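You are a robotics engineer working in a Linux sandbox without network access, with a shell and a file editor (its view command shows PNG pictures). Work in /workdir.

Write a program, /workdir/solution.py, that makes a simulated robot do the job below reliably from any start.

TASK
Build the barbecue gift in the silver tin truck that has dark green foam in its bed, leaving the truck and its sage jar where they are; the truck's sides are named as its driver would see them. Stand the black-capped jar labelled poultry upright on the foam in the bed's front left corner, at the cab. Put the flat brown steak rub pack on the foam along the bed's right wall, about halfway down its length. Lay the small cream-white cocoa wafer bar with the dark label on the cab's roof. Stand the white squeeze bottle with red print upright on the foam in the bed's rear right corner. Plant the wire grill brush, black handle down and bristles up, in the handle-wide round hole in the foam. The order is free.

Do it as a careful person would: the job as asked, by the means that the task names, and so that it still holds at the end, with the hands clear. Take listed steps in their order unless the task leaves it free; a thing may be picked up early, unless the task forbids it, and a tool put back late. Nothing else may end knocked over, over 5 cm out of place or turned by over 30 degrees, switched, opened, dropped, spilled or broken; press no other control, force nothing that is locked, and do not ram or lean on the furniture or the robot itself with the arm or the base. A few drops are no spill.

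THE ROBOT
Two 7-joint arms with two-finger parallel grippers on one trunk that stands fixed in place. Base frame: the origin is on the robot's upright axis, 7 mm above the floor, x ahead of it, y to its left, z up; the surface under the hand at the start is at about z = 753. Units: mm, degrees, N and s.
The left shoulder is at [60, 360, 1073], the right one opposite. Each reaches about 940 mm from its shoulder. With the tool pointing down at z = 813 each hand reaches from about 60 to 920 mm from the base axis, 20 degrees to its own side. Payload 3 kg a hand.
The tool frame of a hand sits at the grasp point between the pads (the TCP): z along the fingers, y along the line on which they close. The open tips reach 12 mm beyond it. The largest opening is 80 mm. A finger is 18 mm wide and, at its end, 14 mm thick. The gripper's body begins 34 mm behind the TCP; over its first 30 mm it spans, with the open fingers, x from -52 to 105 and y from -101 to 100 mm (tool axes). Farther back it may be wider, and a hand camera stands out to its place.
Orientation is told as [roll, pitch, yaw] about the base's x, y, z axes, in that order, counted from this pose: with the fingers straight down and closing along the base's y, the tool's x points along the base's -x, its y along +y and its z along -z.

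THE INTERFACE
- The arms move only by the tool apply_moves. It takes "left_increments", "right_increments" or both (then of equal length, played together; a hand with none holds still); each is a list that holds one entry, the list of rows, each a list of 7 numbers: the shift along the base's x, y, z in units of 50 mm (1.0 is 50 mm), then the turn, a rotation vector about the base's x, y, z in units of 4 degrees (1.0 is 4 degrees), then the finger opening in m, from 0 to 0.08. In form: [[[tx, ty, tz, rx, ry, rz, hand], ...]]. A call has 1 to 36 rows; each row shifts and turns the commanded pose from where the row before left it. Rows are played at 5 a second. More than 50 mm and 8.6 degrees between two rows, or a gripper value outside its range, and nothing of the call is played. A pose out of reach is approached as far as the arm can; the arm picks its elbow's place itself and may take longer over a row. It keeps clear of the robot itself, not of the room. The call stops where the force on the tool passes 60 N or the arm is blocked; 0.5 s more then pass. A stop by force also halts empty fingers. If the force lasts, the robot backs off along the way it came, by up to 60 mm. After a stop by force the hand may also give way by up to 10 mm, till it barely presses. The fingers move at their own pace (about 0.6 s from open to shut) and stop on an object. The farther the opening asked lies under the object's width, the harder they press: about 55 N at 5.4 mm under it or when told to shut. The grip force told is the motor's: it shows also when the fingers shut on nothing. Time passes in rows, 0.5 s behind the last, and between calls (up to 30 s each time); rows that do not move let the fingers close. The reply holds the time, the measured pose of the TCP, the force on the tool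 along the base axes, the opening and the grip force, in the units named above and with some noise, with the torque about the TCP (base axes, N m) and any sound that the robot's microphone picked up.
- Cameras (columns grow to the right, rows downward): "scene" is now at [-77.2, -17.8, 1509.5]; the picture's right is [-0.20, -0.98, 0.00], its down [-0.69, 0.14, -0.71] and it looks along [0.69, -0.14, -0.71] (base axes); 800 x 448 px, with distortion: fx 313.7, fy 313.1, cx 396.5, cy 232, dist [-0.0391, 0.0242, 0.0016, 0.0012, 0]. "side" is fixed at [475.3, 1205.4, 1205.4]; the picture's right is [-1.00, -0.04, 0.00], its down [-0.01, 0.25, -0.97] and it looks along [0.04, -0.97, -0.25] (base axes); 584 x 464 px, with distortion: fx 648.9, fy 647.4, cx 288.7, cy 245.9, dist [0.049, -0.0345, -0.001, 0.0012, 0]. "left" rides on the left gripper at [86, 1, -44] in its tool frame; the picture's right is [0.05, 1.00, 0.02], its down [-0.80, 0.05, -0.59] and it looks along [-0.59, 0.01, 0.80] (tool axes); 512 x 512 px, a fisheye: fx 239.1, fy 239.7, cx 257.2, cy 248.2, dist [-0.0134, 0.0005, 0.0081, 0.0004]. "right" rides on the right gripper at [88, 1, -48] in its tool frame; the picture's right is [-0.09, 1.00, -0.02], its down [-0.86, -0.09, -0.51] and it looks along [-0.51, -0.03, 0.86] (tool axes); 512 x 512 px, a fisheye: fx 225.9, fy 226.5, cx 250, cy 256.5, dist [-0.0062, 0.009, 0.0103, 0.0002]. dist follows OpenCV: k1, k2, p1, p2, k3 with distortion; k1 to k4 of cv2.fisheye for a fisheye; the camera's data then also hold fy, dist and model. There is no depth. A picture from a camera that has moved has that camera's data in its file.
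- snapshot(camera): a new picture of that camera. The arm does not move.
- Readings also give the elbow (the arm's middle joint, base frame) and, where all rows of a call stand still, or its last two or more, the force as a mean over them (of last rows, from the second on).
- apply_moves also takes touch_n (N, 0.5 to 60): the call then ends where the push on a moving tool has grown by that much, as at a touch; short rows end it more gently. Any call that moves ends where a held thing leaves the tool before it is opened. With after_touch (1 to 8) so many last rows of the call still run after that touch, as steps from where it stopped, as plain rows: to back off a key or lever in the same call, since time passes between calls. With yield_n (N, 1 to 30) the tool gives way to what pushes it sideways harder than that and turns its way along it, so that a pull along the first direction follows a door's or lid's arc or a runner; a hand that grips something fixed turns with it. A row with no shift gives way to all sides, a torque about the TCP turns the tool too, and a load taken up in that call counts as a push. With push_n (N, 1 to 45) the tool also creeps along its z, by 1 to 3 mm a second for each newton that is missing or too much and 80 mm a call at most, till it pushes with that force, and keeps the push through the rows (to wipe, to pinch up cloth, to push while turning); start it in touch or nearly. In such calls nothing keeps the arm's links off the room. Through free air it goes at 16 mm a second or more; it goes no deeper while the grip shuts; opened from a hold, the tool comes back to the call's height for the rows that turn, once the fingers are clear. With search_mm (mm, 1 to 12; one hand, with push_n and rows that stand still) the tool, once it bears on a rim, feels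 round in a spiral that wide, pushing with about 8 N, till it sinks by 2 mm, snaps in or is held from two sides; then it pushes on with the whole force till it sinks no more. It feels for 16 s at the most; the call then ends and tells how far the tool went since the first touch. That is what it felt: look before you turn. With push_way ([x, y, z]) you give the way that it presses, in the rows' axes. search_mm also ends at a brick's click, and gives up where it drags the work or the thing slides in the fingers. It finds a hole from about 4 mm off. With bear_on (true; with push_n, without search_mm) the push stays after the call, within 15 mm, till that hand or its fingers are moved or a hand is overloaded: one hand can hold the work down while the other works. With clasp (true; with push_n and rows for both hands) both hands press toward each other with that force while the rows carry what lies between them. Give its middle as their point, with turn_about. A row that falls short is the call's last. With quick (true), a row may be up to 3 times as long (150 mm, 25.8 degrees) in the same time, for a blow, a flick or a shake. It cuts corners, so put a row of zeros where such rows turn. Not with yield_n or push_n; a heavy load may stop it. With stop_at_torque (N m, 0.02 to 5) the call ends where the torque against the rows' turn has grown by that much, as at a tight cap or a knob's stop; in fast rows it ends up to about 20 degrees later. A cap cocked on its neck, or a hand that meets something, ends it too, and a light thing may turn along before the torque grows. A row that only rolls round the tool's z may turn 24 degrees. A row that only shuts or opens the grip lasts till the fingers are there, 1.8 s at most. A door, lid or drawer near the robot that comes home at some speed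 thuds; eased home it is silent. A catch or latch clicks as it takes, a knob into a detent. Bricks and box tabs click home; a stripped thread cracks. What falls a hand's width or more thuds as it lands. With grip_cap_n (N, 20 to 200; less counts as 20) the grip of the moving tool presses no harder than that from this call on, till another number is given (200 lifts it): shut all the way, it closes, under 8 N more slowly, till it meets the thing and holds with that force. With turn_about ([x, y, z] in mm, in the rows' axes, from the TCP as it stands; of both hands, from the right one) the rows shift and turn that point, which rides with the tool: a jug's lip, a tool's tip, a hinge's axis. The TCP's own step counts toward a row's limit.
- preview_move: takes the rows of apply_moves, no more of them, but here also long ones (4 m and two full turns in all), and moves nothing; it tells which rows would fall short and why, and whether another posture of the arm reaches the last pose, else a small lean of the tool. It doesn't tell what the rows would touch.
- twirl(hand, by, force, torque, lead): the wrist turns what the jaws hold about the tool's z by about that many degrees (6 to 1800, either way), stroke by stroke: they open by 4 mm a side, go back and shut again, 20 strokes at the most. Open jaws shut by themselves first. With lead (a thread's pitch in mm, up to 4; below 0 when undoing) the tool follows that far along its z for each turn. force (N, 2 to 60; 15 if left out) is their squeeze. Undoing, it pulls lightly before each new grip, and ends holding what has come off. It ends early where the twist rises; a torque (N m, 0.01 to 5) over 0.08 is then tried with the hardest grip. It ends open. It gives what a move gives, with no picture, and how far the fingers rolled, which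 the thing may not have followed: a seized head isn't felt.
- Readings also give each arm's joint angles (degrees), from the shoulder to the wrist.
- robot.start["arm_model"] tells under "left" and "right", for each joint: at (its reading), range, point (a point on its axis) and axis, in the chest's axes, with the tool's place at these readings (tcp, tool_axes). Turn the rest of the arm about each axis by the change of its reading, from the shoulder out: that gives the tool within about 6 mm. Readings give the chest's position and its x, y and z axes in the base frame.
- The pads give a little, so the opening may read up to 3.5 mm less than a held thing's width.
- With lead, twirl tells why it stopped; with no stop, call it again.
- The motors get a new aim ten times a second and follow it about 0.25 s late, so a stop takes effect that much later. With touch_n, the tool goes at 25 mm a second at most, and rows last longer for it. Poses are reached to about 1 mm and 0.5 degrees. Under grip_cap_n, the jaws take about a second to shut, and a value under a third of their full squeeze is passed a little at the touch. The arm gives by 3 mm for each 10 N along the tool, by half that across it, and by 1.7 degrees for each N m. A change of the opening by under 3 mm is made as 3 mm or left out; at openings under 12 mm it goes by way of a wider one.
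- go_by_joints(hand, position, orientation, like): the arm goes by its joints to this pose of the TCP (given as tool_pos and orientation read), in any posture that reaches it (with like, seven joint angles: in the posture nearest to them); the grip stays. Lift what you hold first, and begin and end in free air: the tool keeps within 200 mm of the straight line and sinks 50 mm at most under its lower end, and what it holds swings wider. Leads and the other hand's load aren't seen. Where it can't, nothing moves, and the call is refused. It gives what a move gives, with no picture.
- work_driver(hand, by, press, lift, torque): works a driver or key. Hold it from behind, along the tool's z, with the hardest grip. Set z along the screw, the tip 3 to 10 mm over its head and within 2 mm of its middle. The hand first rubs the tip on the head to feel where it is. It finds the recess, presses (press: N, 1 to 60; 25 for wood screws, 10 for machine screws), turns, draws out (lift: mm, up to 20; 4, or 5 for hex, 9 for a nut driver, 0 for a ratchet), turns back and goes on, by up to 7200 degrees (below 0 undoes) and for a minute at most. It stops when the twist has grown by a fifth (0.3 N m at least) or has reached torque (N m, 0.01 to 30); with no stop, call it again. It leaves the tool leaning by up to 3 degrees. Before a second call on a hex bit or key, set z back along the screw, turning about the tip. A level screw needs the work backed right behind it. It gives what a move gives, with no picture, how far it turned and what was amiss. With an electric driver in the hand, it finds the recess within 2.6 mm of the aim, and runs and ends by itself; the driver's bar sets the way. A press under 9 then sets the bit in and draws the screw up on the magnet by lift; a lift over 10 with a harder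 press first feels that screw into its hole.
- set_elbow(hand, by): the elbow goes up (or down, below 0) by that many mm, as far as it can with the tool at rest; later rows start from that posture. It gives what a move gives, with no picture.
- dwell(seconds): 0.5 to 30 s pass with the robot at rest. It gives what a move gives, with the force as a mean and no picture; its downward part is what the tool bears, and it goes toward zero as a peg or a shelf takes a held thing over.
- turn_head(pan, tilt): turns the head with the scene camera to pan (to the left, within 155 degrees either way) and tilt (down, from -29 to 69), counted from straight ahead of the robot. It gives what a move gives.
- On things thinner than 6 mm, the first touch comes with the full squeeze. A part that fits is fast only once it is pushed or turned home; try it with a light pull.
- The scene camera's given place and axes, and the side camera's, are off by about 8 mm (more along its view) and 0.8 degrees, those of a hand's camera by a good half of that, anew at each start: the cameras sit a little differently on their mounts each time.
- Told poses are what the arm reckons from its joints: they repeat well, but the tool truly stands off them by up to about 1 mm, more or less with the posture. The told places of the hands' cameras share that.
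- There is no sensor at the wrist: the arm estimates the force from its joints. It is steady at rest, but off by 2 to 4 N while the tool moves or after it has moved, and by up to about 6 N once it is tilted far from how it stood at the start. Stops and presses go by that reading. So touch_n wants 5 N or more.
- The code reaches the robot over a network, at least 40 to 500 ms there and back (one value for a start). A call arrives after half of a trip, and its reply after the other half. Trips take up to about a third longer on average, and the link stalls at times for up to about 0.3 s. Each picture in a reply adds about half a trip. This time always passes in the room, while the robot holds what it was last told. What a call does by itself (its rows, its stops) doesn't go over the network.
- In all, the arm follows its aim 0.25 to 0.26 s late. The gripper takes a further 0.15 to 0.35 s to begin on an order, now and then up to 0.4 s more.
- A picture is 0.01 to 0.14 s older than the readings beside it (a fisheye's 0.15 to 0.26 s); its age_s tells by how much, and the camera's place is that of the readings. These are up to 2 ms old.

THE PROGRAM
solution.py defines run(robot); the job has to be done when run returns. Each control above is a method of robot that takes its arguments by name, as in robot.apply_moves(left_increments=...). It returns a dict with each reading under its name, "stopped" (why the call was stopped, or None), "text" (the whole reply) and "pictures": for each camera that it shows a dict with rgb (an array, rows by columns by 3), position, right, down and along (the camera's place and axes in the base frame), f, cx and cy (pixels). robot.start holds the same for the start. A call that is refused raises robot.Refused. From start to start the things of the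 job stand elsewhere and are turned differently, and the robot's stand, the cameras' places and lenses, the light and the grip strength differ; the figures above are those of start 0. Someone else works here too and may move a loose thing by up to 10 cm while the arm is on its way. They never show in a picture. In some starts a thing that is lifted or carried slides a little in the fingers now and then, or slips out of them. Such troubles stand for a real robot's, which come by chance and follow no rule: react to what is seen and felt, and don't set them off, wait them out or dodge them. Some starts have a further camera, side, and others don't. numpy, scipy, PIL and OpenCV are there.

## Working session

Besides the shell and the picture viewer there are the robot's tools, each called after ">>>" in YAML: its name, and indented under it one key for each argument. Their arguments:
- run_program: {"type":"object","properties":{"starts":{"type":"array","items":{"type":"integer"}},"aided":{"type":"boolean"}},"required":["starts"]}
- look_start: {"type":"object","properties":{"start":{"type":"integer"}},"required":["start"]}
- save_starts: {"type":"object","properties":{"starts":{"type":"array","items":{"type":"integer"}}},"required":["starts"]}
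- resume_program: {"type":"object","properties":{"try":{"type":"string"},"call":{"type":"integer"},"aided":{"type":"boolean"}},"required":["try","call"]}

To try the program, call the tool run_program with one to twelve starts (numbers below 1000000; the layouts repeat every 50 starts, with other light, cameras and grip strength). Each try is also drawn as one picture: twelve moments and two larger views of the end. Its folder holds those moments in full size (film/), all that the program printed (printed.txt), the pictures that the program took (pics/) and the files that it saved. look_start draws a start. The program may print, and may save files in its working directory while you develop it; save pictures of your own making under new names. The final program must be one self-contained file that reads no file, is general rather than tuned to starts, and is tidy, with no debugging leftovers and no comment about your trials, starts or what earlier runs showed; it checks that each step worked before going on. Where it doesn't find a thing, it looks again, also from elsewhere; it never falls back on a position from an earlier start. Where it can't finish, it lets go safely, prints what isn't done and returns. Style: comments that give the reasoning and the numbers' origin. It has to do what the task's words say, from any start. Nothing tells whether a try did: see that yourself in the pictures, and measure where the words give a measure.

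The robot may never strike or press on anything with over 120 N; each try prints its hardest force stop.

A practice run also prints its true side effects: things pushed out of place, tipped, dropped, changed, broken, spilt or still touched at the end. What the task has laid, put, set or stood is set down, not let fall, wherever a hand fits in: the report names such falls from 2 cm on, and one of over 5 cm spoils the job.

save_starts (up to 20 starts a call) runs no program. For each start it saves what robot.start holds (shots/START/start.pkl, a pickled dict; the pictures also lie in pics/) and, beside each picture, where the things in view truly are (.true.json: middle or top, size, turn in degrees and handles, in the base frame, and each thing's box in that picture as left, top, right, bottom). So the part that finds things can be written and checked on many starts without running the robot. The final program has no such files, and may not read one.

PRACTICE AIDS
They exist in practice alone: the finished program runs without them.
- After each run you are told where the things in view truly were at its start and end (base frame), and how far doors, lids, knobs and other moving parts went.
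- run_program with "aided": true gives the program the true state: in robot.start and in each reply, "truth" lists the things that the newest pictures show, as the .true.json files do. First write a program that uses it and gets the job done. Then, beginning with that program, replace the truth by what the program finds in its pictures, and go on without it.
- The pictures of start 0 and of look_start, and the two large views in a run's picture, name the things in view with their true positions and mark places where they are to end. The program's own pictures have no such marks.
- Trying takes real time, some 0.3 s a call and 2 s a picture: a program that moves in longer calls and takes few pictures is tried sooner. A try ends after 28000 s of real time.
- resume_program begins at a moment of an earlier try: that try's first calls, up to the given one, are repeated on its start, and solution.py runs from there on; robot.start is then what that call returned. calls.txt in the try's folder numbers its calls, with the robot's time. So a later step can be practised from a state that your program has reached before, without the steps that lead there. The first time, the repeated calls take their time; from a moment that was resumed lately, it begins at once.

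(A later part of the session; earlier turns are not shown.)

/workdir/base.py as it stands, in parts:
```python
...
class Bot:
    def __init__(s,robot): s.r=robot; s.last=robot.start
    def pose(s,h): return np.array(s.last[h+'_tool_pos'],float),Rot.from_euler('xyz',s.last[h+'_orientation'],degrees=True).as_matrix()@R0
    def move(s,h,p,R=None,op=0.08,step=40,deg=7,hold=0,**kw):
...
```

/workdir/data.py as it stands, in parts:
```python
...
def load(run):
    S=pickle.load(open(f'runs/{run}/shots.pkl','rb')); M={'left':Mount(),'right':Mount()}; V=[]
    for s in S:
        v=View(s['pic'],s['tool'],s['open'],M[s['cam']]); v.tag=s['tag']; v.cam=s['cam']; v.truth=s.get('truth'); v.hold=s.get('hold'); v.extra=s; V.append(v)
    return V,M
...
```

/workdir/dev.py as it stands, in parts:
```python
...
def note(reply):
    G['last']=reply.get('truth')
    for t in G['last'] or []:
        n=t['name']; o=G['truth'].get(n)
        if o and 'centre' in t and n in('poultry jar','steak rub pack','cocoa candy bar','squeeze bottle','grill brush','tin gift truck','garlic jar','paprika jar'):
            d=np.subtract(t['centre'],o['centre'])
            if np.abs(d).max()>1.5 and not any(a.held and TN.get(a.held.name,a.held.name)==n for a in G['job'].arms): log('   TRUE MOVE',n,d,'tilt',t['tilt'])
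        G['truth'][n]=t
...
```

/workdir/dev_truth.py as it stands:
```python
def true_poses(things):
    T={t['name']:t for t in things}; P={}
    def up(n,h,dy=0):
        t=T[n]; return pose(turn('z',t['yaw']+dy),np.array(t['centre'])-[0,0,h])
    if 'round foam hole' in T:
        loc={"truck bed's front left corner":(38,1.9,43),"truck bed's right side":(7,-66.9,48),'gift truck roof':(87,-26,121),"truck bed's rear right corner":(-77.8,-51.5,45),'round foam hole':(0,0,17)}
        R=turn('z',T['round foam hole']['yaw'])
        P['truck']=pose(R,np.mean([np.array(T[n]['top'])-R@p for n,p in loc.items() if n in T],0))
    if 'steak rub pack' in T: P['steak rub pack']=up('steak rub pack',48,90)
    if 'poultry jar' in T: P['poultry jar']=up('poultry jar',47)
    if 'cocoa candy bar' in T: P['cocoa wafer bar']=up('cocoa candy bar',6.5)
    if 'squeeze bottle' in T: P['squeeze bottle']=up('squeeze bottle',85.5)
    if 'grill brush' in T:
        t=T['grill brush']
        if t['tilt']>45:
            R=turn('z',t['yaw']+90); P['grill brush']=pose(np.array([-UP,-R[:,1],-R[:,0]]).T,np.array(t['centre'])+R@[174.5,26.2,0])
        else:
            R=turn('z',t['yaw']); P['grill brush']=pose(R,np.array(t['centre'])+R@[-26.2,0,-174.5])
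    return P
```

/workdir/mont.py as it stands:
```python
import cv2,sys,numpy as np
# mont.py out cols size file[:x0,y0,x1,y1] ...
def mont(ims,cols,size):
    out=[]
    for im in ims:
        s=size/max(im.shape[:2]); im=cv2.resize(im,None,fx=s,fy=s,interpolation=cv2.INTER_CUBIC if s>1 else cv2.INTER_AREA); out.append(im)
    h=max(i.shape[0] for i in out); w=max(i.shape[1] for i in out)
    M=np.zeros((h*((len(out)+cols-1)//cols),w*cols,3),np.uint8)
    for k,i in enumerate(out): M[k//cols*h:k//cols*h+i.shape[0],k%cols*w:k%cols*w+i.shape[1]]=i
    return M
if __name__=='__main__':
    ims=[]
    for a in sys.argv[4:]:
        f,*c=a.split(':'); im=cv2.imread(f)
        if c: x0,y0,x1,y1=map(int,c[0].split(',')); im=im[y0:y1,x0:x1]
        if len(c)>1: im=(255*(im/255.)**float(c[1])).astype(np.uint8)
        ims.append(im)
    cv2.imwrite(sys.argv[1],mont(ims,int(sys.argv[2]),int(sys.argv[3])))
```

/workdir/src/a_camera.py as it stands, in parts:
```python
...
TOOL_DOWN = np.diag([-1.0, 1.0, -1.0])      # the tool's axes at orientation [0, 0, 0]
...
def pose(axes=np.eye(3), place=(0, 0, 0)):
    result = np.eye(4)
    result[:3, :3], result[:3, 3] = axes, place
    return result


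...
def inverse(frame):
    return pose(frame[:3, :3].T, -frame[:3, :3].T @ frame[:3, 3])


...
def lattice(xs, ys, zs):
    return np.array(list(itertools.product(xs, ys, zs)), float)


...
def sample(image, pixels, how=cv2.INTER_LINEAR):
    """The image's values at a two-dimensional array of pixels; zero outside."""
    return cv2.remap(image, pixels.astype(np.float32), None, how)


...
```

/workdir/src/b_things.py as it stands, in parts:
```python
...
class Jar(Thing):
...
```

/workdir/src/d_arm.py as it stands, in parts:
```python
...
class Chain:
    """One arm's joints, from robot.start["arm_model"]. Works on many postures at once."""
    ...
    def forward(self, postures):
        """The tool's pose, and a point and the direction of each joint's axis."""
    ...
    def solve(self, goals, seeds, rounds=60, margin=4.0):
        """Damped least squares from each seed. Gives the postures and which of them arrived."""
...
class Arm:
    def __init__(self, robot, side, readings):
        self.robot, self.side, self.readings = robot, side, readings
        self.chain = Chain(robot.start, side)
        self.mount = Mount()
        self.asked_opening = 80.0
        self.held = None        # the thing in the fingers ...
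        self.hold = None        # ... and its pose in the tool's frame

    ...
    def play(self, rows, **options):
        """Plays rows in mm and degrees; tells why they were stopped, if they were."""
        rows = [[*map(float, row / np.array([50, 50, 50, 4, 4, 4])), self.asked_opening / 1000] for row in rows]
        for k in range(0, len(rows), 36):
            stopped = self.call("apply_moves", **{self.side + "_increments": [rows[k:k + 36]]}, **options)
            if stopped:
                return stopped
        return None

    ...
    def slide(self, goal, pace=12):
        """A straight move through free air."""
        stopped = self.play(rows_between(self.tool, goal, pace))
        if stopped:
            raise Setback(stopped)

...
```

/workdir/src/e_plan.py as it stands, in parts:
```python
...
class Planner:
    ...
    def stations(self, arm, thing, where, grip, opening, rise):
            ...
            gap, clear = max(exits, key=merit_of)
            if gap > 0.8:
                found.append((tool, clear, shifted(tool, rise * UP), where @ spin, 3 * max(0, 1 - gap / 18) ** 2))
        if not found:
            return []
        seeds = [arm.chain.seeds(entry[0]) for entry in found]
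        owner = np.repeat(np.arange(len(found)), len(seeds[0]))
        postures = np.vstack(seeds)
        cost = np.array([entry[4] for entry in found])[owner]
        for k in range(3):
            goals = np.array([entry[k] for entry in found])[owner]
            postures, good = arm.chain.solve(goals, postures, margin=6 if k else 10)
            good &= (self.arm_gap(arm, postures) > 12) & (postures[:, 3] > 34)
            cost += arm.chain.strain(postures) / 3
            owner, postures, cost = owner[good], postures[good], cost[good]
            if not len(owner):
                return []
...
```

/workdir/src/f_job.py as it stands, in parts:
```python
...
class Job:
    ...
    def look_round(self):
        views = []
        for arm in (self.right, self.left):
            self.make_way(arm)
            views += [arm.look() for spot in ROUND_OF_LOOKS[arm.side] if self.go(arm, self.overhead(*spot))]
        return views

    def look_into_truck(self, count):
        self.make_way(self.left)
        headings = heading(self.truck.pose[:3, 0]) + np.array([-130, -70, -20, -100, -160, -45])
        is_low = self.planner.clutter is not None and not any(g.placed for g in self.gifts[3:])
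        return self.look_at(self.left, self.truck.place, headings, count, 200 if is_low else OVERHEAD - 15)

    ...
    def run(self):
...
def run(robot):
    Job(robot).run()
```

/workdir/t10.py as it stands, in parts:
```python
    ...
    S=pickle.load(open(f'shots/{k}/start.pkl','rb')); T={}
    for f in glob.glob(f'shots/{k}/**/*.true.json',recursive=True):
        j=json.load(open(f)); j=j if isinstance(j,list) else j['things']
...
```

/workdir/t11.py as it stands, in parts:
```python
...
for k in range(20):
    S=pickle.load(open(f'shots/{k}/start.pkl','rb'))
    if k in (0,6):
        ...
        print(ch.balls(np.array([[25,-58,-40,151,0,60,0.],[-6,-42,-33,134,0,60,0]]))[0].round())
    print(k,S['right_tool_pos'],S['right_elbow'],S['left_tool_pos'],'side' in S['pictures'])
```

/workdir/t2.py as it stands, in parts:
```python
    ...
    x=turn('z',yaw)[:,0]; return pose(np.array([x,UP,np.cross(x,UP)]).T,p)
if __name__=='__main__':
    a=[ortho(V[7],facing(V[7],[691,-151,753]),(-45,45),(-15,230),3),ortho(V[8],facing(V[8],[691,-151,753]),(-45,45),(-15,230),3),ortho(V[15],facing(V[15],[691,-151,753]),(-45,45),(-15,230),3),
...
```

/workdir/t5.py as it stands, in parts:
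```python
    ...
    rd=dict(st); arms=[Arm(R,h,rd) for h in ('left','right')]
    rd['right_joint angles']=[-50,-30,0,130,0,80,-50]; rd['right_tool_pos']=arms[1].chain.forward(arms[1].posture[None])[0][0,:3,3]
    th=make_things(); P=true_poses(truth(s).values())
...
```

View /workdir/v/a.png

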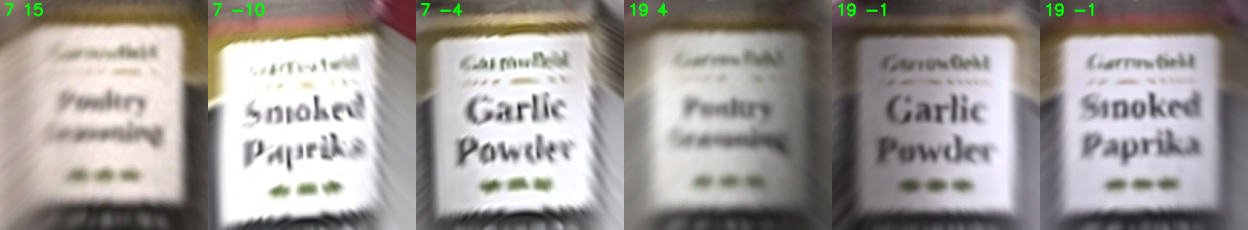

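>>> run_program:
  starts: [3,4,7,8]
  aided: true

```text
start 3: the program ran to its end; ended at 87 s after 56 calls; force stops 0; side effects: none; picture: runs/009_start3/film.png
truly, at the start (base frame, mm): poultry jar middle [536.0, 222.0, 805.0], turned 1.0 degrees; truck bed's front left corner top [781.0, 158.0, 801.0], turned 67.0 degrees; steak rub pack middle [392.0, -125.0, 806.0], turned -4.0 degrees; truck bed's right side top [833.0, 102.0, 806.0], turned 67.0 degrees; cocoa candy bar middle [332.0, 453.0, 765.0], turned -26.0 degrees; gift truck roof top [826.0, 192.0, 879.0], turned 67.0 degrees; squeeze bottle middle [550.0, -129.0, 844.0], turned -11.0 degrees; truck bed's rear right corner top [785.0, 30.0, 803.0], turned 67.0 degrees; grill brush middle [387.0, 5.0, 771.0], turned -75.0 degrees; round foam hole top [768.0, 122.0, 775.0], turned 67.0 degrees; nozzle tip cap middle [550.0, -129.0, 968.0], turned -11.0 degrees; nozzle cap middle [550.0, -129.0, 944.0], turned -11.0 degrees; cap tether middle [569.0, -120.0, 943.0]; jar cap middle [536.0, 222.0, 847.0], turned 1.0 degrees; jar cap middle [733.0, 46.0, 895.0], turned -115.0 degrees; paper shred tuft middle [553.0, -272.0, 768.0]
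truly, at the end (base frame, mm): poultry jar middle [536.0, 222.0, 805.0], turned 1.0 degrees; truck bed's front left corner top [781.0, 158.0, 801.0], turned 67.0 degrees; steak rub pack middle [392.0, -125.0, 806.0], turned -4.0 degrees; truck bed's right side top [833.0, 102.0, 806.0], turned 67.0 degrees; cocoa candy bar middle [332.0, 453.0, 765.0], turned -26.0 degrees; gift truck roof top [826.0, 192.0, 879.0], turned 67.0 degrees; squeeze bottle middle [550.0, -129.0, 844.0], turned -11.0 degrees; truck bed's rear right corner top [785.0, 30.0, 803.0], turned 67.0 degrees; grill brush middle [387.0, 5.0, 771.0], turned -75.0 degrees; round foam hole top [768.0, 122.0, 775.0], turned 67.0 degrees; jar cap middle [733.0, 46.0, 895.0], turned -115.0 degrees; sage jar middle [733.0, 46.0, 853.0], turned -115.0 degrees; paper shred tuft middle [713.0, 57.0, 826.0]; paper shred tuft middle [744.0, 143.0, 829.0]; cap tether middle [569.0, -120.0, 943.0]; nozzle tip cap middle [550.0, -129.0, 968.0], turned -11.0 degrees
truly, parts that move: glue gun switch slides from 0 (shut) to 9 (open) mm: 0 at the start, 0 to 0 on the way, 0 at the end; gift truck front left wheel turns from 0 (shut) to 360 (open) degrees: -0 at the start, -0 to -0 on the way, -0 at the end; gift truck rear left wheel turns from 0 (shut) to 360 (open) degrees: -0 at the start, -0 to -0 on the way, -0 at the end
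tions
    cost += arm.chain.strain(postures) / 3
numpy._core._exceptions._UFuncOutputCastingError: Cannot cast ufunc 'add' output from dtype('float64') to dtype('int64') with casting rule 'same_kind'

start 4: the program ran to its end; ended at 97 s after 55 calls; force stops 0; side effects: none; picture: runs/009_start4/film.png
truly, at the start (base frame, mm): poultry jar middle [512.0, 307.0, 808.0], turned -109.0 degrees; truck bed's front left corner top [762.0, 68.0, 804.0], turned 67.0 degrees; steak rub pack middle [442.0, -285.0, 809.0], turned -146.0 degrees; truck bed's right side top [813.0, 12.0, 809.0], turned 67.0 degrees; cocoa candy bar middle [346.0, 211.0, 767.0], turned -39.0 degrees; gift truck roof top [807.0, 102.0, 882.0], turned 67.0 degrees; squeeze bottle middle [514.0, -204.0, 846.0], turned 158.0 degrees; truck bed's rear right corner top [766.0, -60.0, 806.0], turned 67.0 degrees; grill brush middle [363.0, -92.0, 773.0], turned -76.0 degrees; round foam hole top [749.0, 32.0, 778.0], turned 67.0 degrees; nozzle tip cap middle [514.0, -204.0, 970.0], turned 158.0 degrees; nozzle cap middle [514.0, -204.0, 946.0], turned 158.0 degrees; cap tether middle [495.0, -209.0, 945.0]; jar cap middle [714.0, -44.0, 897.0], turned -115.0 degrees; jar cap middle [512.0, 307.0, 849.0], turned -109.0 degrees; jar cap middle [661.0, -377.0, 849.0], turned -162.0 degrees
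truly, at the end (base frame, mm): poultry jar middle [512.0, 307.0, 808.0], turned -109.0 degrees; truck bed's front left corner top [762.0, 68.0, 804.0], turned 67.0 degrees; steak rub pack middle [442.0, -285.0, 809.0], turned -146.0 degrees; truck bed's right side top [813.0, 12.0, 809.0], turned 67.0 degrees; cocoa candy bar middle [346.0, 211.0, 767.0], turned -39.0 degrees; gift truck roof top [807.0, 102.0, 882.0], turned 67.0 degrees; squeeze bottle middle [514.0, -204.0, 846.0], turned 158.0 degrees; truck bed's rear right corner top [766.0, -60.0, 806.0], turned 67.0 degrees; grill brush middle [363.0, -92.0, 773.0], turned -76.0 degrees; round foam hole top [749.0, 32.0, 778.0], turned 67.0 degrees; jar cap middle [714.0, -44.0, 897.0], turned -115.0 degrees; sage jar middle [714.0, -44.0, 856.0], turned -115.0 degrees; paper shred tuft middle [694.0, -33.0, 828.0]; paper shred tuft middle [724.0, 52.0, 831.0]; nozzle tip cap middle [514.0, -204.0, 970.0], turned 158.0 degrees; jar cap middle [660.0, -449.0, 849.0], turned -110.0 degrees
truly, parts that move: gift truck front left wheel turns from 0 (shut) to 360 (open) degrees: 0 at the start, 0 to 0 on the way, 0 at the end; gift truck rear left wheel turns from 0 (shut) to 360 (open) degrees: 0 at the start, 0 to 0 on the way, 0 at the end
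tions
    cost += arm.chain.strain(postures) / 3
numpy._core._exceptions._UFuncOutputCastingError: Cannot cast ufunc 'add' output from dtype('float64') to dtype('int64') with casting rule 'same_kind'

start 7: the program ran to its end; ended at 98 s after 54 calls; force stops 0; side effects: none; picture: runs/009_start7/film.png
truly, at the start (base frame, mm): poultry jar middle [490.0, 280.0, 805.0], turned -34.0 degrees; truck bed's front left corner top [788.0, 97.0, 801.0], turned 73.0 degrees; steak rub pack middle [326.0, -259.0, 806.0], turned 147.0 degrees; truck bed's right side top [844.0, 47.0, 806.0], turned 73.0 degrees; cocoa candy bar middle [451.0, 34.0, 765.0], turned -141.0 degrees; gift truck roof top [829.0, 136.0, 879.0], turned 73.0 degrees; squeeze bottle middle [615.0, -228.0, 844.0], turned 166.0 degrees; truck bed's rear right corner top [804.0, -30.0, 803.0], turned 73.0 degrees; grill brush middle [399.0, -64.0, 771.0], turned -100.0 degrees; round foam hole top [778.0, 60.0, 775.0], turned 73.0 degrees; nozzle tip cap middle [615.0, -228.0, 967.0], turned 166.0 degrees; cap tether middle [596.0, -236.0, 943.0]; jar cap middle [490.0, 280.0, 847.0], turned -34.0 degrees; nozzle cap middle [615.0, -228.0, 944.0], turned 166.0 degrees; nougat multipack middle [697.0, 283.0, 767.0], turned 4.0 degrees; foil heart bag middle [683.0, 360.0, 770.0], turned -6.0 degrees
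truly, at the end (base frame, mm): poultry jar middle [490.0, 280.0, 805.0], turned -34.0 degrees; truck bed's front left corner top [788.0, 97.0, 801.0], turned 73.0 degrees; steak rub pack middle [326.0, -259.0, 806.0], turned 147.0 degrees; truck bed's right side top [844.0, 47.0, 806.0], turned 73.0 degrees; cocoa candy bar middle [451.0, 34.0, 765.0], turned -141.0 degrees; gift truck roof top [829.0, 136.0, 879.0], turned 73.0 degrees; squeeze bottle middle [615.0, -228.0, 844.0], turned 166.0 degrees; truck bed's rear right corner top [804.0, -30.0, 803.0], turned 73.0 degrees; grill brush middle [399.0, -64.0, 771.0], turned -100.0 degrees; round foam hole top [778.0, 60.0, 775.0], turned 73.0 degrees; jar cap middle [751.0, -19.0, 895.0], turned -109.0 degrees; sage jar middle [751.0, -19.0, 853.0], turned -109.0 degrees; paper shred tuft middle [730.0, -10.0, 825.0]; paper shred tuft middle [751.0, 78.0, 829.0]; nozzle tip cap middle [615.0, -228.0, 967.0], turned 166.0 degrees; gift truck rear left wheel middle [716.0, 7.0, 784.0], turned to -0.0 degrees (shut 0.0, open 360.0)
truly, parts that move: gift truck front left wheel turns from 0 (shut) to 360 (open) degrees: -0 at the start, -0 to -0 on the way, -0 at the end; gift truck rear left wheel turns from 0 (shut) to 360 (open) degrees: -0 at the start, -0 to -0 on the way, -0 at the end
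tions
    cost += arm.chain.strain(postures) / 3
numpy._core._exceptions._UFuncOutputCastingError: Cannot cast ufunc 'add' output from dtype('float64') to dtype('int64') with casting rule 'same_kind'

start 8: the program ran to its end; ended at 92 s after 53 calls; force stops 0; side effects: none; picture: runs/009_start8/film.png
truly, at the start (base frame, mm): poultry jar middle [497.0, 284.0, 799.0], turned -113.0 degrees; truck bed's front left corner top [786.0, 211.0, 795.0], turned 74.0 degrees; steak rub pack middle [328.0, -339.0, 800.0], turned -154.0 degrees; truck bed's right side top [844.0, 162.0, 800.0], turned 74.0 degrees; cocoa candy bar middle [546.0, 149.0, 758.0], turned -160.0 degrees; gift truck roof top [827.0, 250.0, 873.0], turned 74.0 degrees; squeeze bottle middle [613.0, -138.0, 837.0], turned 17.0 degrees; truck bed's rear right corner top [805.0, 85.0, 797.0], turned 74.0 degrees; grill brush middle [404.0, 44.0, 764.0], turned -94.0 degrees; round foam hole top [777.0, 174.0, 769.0], turned 74.0 degrees; nozzle tip cap middle [613.0, -138.0, 961.0], turned 17.0 degrees; cap tether middle [625.0, -122.0, 936.0]; nozzle cap middle [613.0, -138.0, 937.0], turned 17.0 degrees; jar cap middle [497.0, 284.0, 840.0], turned -113.0 degrees; jar cap middle [728.0, -241.0, 840.0], turned -94.0 degrees; jar cap middle [749.0, -323.0, 840.0], turned -25.0 degrees
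truly, at the end (base frame, mm): poultry jar middle [497.0, 284.0, 799.0], turned -113.0 degrees; truck bed's front left corner top [786.0, 211.0, 795.0], turned 74.0 degrees; steak rub pack middle [328.0, -339.0, 800.0], turned -154.0 degrees; truck bed's right side top [844.0, 162.0, 800.0], turned 74.0 degrees; cocoa candy bar middle [546.0, 149.0, 758.0], turned -160.0 degrees; gift truck roof top [827.0, 250.0, 873.0], turned 74.0 degrees; squeeze bottle middle [613.0, -138.0, 837.0], turned 17.0 degrees; truck bed's rear right corner top [805.0, 85.0, 797.0], turned 74.0 degrees; grill brush middle [404.0, 44.0, 764.0], turned -94.0 degrees; round foam hole top [777.0, 174.0, 769.0], turned 74.0 degrees; jar cap middle [752.0, 94.0, 888.0], turned -108.0 degrees; sage jar middle [752.0, 94.0, 847.0], turned -108.0 degrees; paper shred tuft middle [731.0, 103.0, 819.0]; paper shred tuft middle [750.0, 191.0, 822.0]; cap tether middle [625.0, -122.0, 936.0]; gift truck rear left wheel middle [716.0, 120.0, 778.0], turned to -0.0 degrees (shut 0.0, open 360.0)
truly, parts that move: glue gun switch slides from 0 (shut) to 9 (open) mm: 0 at the start, 0 to 0 on the way, 0 at the end; gift truck front left wheel turns from 0 (shut) to 360 (open) degrees: -0 at the start, -0 to -0 on the way, -0 at the end; gift truck rear left wheel turns from 0 (shut) to 360 (open) degrees: -0 at the start, -0 to -0 on the way, -0 at the end
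tions
    cost += arm.chain.strain(postures) / 3
numpy._core._exceptions._UFuncOutputCastingError: Cannot cast ufunc 'add' output from dtype('float64') to dtype('int64') with casting rule 'same_kind'
```

```bash
cd /workdir && sed -i 's/cost = np.array(\[entry\[4\] for entry in found\])\[owner\]/cost = np.array([entry[4] for entry in found], float)[owner]/' src/e_plan.py && cat > fake.py <<'EOF'
# offline kinematic stand-in: true poses, no pictures. usage: fake.py first last
from data import *
import json,f_job
class Fake:
    class Refused(Exception): pass
    def __init__(s,k):
        s.start=pickle.load(open(f'shots/{k}/start.pkl','rb')); s.r=dict(s.start); s.ch={h:Chain(s.start,h) for h in('left','right')}; s.n=0; s.w=0
    def put(s,h,q):
        T=s.ch[h].forward(q[None])[0][0]; s.n+=1
        s.r.update({h+'_joint angles':q,h+'_tool_pos':T[:3,3],h+'_orientation':Rotation.from_matrix(T[:3,:3]@TOOL_DOWN).as_euler('xyz',degrees=True),'stopped':None}); return s.r
    def go_by_joints(s,hand,position,orientation,like): return s.put(hand,np.array(like))
    def dwell(s,seconds): return s.r
    def snapshot(s,camera): return s.start
    def apply_moves(s,**k):
        h='left' if 'left_increments' in k else 'right'; q=np.array(s.r[h+'_joint angles'],float); T=s.ch[h].forward(q[None])[0][0]
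        for row in k[h+'_increments'][0]:
            T=pose(Rotation.from_rotvec(np.array(row[3:6])*4,degrees=True).as_matrix()@T[:3,:3],T[:3,3]+np.array(row[:3])*50)
        s.r[h+'_opening']=row[6]*1000 or s.w; s.r[h+'_grasp_force']=20*(row[6]==0)
        return s.put(h,s.ch[h].solve(T,q[None],margin=0)[0][0])
def truth(k):
    T={}
    for f in glob.glob(f'shots/{k}/**/*.true.json',recursive=True):
        j=json.load(open(f)); T.update({t['name']:t for t in (j if isinstance(j,list) else j['things'])})
    return T
class NoC:
    def __init__(s,z): s.ground=lattice(np.arange(330,650,8),np.arange(-300,400,8),[z]); s.elbow_room=np.full(len(s.ground),99)
    def distance(s,p): return p[...,2]-600
class J(Job):
    def survey(s):
        s.look_round(); T=s.T; P=true_poses(list(T.values())); s.truck.pose=P['truck']; s.out=[len(s.look_into_truck(3))]
        for t in s.planner.things: t.pose=P[t.name]
        s.planner.things+=[Jar(pose(place=np.array(T[n]['centre'])-[0,0,47])) for n in('garlic jar','paprika jar') if n in T]
        s.planner.table=P['truck'][2,3]; s.planner.clutter=NoC(s.planner.table); s.tweak()
    def tweak(s): pass
    def follow(s,t,*a,**k): s.robot.w=t.width; return True
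    def check_truck(s,*a,**k): s.out.append('v%d'%len(s.look_into_truck(2)))
    def track_truck(s,views,*a,**k): return True
    def check_hold(s,*a,**k): return 0.0
    def lower(s,arm,where,*a,**k): arm.slide(where@inverse(arm.hold)); return True
    def search(s,t): pass
    def plan(s,t):
        r=Job.plan(s,t); s.out.append('%s:%s%s %.1f/%.1f'%(t.name.split()[-1],r[0].side[0],'' if r[3] else '*',r[1].cost,r[2].cost)); return r
if __name__=='__main__':
    for k in range(int(sys.argv[1]),int(sys.argv[2])+1):
        t0=time.time(); j=J(Fake(k)); j.T=truth(k)
        try: j.run()
        except (Setback,RuntimeError) as e: print('FAIL',e)
        print(k,*j.out,j.robot.n,'%.0fs'%(time.time()-t0),flush=True)
EOF
(OMP_NUM_THREADS=1 python3 fake.py 0 9 > v/f0.txt 2>&1 &  OMP_NUM_THREADS=1 python3 fake.py 10 19 > v/f1.txt 2>&1; wait); cat v/f0.txt v/f1.txt
```

```text
0 3 bar:l 0.1/2.9 pack:l 0.0/2.0 jar:l 0.0/0.5 bottle:l 0.0/0.1 brush:l 0.0/0.2 156 7s
steak rub pack: no clear way for the arm; trying again
steak rub pack: no clear way for the arm; trying again
steak rub pack: no clear way for the arm; trying again
steak rub pack: no clear way for the arm; trying again
1 3 bar:l 0.0/2.2 pack:l 0.0/0.0 pack:l 0.0/0.0 pack:l 0.0/0.0 pack:l 0.0/0.0 jar:l 0.0/0.0 bottle:l 0.0/0.0 brush:l 0.0/0.2 129 5s
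steak rub pack: no clear way for the arm; trying again
steak rub pack: no clear way for the arm; trying again
steak rub pack: no clear way for the arm; trying again
steak rub pack: no clear way for the arm; trying again
2 3 bar:l 0.0/2.6 pack:l 0.0/0.0 pack:l 0.0/0.0 pack:l 0.0/0.0 pack:l 0.0/0.0 jar:l 0.0/0.7 bottle:l 0.0/0.0 brush:l 0.0/0.2 129 9s
cocoa wafer bar: no clear way for the arm; trying again
cocoa wafer bar: no clear way for the arm; trying again
cocoa wafer bar: no clear way for the arm; trying again
cocoa wafer bar: no clear way for the arm; trying again
steak rub pack: no clear way for the arm; trying again
steak rub pack: no clear way for the arm; trying again
steak rub pack: no clear way for the arm; trying again
steak rub pack: no clear way for the arm; trying again
3 3 bar:l 0.7/2.4 bar:l 0.7/2.4 bar:l 0.7/2.4 bar:l 0.7/2.4 pack:l 0.0/0.1 pack:l 0.0/0.1 pack:l 0.0/0.1 pack:l 0.0/0.1 jar:l 0.0/0.0 bottle:l 0.0/0.0 brush:l 0.1/0.2 109 6s
steak rub pack: no clear way for the arm; trying again
FAIL still held
4 3 bar:l 0.2/2.2 pack:r* 0.6/0.0 67 5s
steak rub pack: no clear way for the arm; trying again
steak rub pack: no clear way for the arm; trying again
steak rub pack: no clear way for the arm; trying again
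steak rub pack: no clear way for the arm; trying again
5 3 bar:l 0.0/2.3 pack:l 0.8/0.1 pack:l 0.8/0.1 pack:l 0.8/0.1 pack:l 0.8/0.1 jar:l 0.0/0.5 bottle:l 0.0/0.0 brush:l 0.0/0.2 130 6s
6 3 bar:l 0.1/2.7 pack:l 0.0/0.4 jar:l 0.0/0.3 bottle:l 0.0/0.0 brush:l 0.0/0.2 156 7s
steak rub pack: no clear way for the arm; trying again
steak rub pack: no clear way for the arm; trying again
steak rub pack: no clear way for the arm; trying again
steak rub pack: no clear way for the arm; trying again
7 3 bar:l 0.0/2.2 pack:l 0.0/0.0 pack:l 0.0/0.0 pack:l 0.0/0.0 pack:l 0.0/0.0 jar:l 0.0/0.1 bottle:l 0.0/0.0 brush:l 0.0/0.2 128 7s
steak rub pack: no clear way for the arm; trying again
steak rub pack: no clear way for the arm; trying again
steak rub pack: no clear way for the arm; trying again
steak rub pack: no clear way for the arm; trying again
8 3 bar:l 0.0/2.3 pack:l 0.0/0.0 pack:l 0.0/0.0 pack:l 0.0/0.0 pack:l 0.0/0.0 jar:l 0.0/0.0 bottle:l 0.0/0.0 brush:l 0.1/0.2 127 5s
steak rub pack: no clear way for the arm; trying again
steak rub pack: no clear way for the arm; trying again
steak rub pack: no clear way for the arm; trying again
steak rub pack: no clear way for the arm; trying again
9 3 bar:l 0.2/2.6 pack:l 0.0/0.1 pack:l 0.0/0.1 pack:l 0.0/0.1 pack:l 0.0/0.1 jar:l 0.0/0.6 bottle:l 0.0/0.0 brush:l 0.1/0.2 133 6s
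10 3 bar:l 0.0/2.4 pack:l 2.7/0.0 jar:l 0.0/0.0 bottle:l 0.0/0.0 brush:l 0.1/0.2 155 5s
steak rub pack: no clear way for the arm; trying again
steak rub pack: no clear way for the arm; trying again
steak rub pack: no clear way for the arm; trying again
steak rub pack: no clear way for the arm; trying again
11 3 bar:l 0.0/2.6 pack:l* 0.1/0.0 pack:l* 0.1/0.0 pack:l* 0.1/0.0 pack:l* 0.1/0.0 jar:l 0.0/0.8 bottle:l 0.0/0.0 brush:l 0.1/0.2 130 28s
cocoa wafer bar: no clear way for the arm; trying again
cocoa wafer bar: no clear way for the arm; trying again
cocoa wafer bar: no clear way for the arm; trying again
cocoa wafer bar: no clear way for the arm; trying again
12 3 bar:l 1.5/2.4 bar:l 1.5/2.4 bar:l 1.5/2.4 bar:l 1.5/2.4 pack:l 0.0/0.1 jar:l 0.0/0.0 bottle:l 0.0/0.0 brush:l 0.1/0.2 125 6s
13 3 bar:l 0.0/2.4 pack:l 0.0/0.0 jar:l 0.0/0.1 bottle:l 0.0/0.0 brush:l 0.0/0.2 146 5s
steak rub pack: no clear way for the arm; trying again
steak rub pack: no clear way for the arm; trying again
steak rub pack: no clear way for the arm; trying again
steak rub pack: no clear way for the arm; trying again
14 3 bar:l 0.2/2.6 pack:l 0.0/0.0 pack:l 0.0/0.0 pack:l 0.0/0.0 pack:l 0.0/0.0 jar:l 0.0/0.7 bottle:l 0.0/0.0 brush:l 0.0/0.2 129 6s
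15 3 bar:l 0.0/2.3 pack:l 0.0/0.6 jar:l 0.0/0.5 bottle:l 0.0/0.0 brush:l 0.2/0.2 153 7s
steak rub pack: no clear way for the arm; trying again
steak rub pack: no clear way for the arm; trying again
steak rub pack: no clear way for the arm; trying again
steak rub pack: no clear way for the arm; trying again
16 3 bar:l 0.6/2.6 pack:l 0.0/0.0 pack:l 0.0/0.0 pack:l 0.0/0.0 pack:l 0.0/0.0 jar:l 0.0/0.0 bottle:l 0.0/0.0 brush:l 0.0/0.2 122 4s
steak rub pack: no clear way for the arm; trying again
steak rub pack: no clear way for the arm; trying again
steak rub pack: no clear way for the arm; trying again
steak rub pack: no clear way for the arm; trying again
17 3 bar:l 0.0/2.4 pack:l 0.0/0.0 pack:l 0.0/0.0 pack:l 0.0/0.0 pack:l 0.0/0.0 jar:l 0.0/0.0 bottle:l 0.0/0.0 brush:l 0.1/0.2 126 5s
cocoa wafer bar: no grip reaches it; trying again
cocoa wafer bar: no grip reaches it; trying again
cocoa wafer bar: no grip reaches it; trying again
cocoa wafer bar: no grip reaches it; trying again
steak rub pack: no clear way for the arm; trying again
steak rub pack: no clear way for the arm; trying again
steak rub pack: no clear way for the arm; trying again
steak rub pack: no clear way for the arm; trying again
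18 3 pack:l 1.2/0.3 pack:l 1.2/0.3 pack:l 1.2/0.3 pack:l 1.2/0.3 jar:l 0.0/0.6 bottle:l 0.2/0.0 brush:l 0.0/0.2 111 17s
19 3 bar:l 0.3/2.6 pack:l 2.4/0.0 jar:l 0.0/0.0 bottle:l 0.0/0.0 brush:l 0.2/0.2 149 6s
```

```bash
cd /workdir && cat > t11.py <<'EOF'
from data import *
ims=[]
for k in range(20):
    S=pickle.load(open(f'shots/{k}/start.pkl','rb')); p=S['pictures']['side']
    K=np.array([[p['f'],0,p['cx']],[0,p['fy'],p['cy']],[0,0,1]]); R=np.array([p[n] for n in('right','down','along')])
    X,Y=np.meshgrid(np.arange(200,-520,-3.),np.arange(-1300,-580,3.)); P=(np.dstack([X,Y,0*X+10])-p['position'])@R.T
    uv=cv2.projectPoints(P.reshape(-1,3),np.zeros(3),np.zeros(3),K,np.array(p['dist']))[0].reshape(*X.shape,2)
    im=(255*(sample(p['rgb'],uv)[:,:,::-1]/255)**0.5).astype(np.uint8).copy()
    for y in range(-1200,-600,100):
        for x in range(-400,200,100): cv2.circle(im,((200-x)//3,(y+1300)//3),3 if (x,y)==(-100,-1000) else 1,(0,255,0),-1)
    cv2.putText(im,str(k),(5,20),0,0.7,(0,255,0),2); ims.append(im)
cv2.imwrite('v/a.png',mont(ims,7,240))
EOF
python3 t11.py
```

```text
(no output)
```

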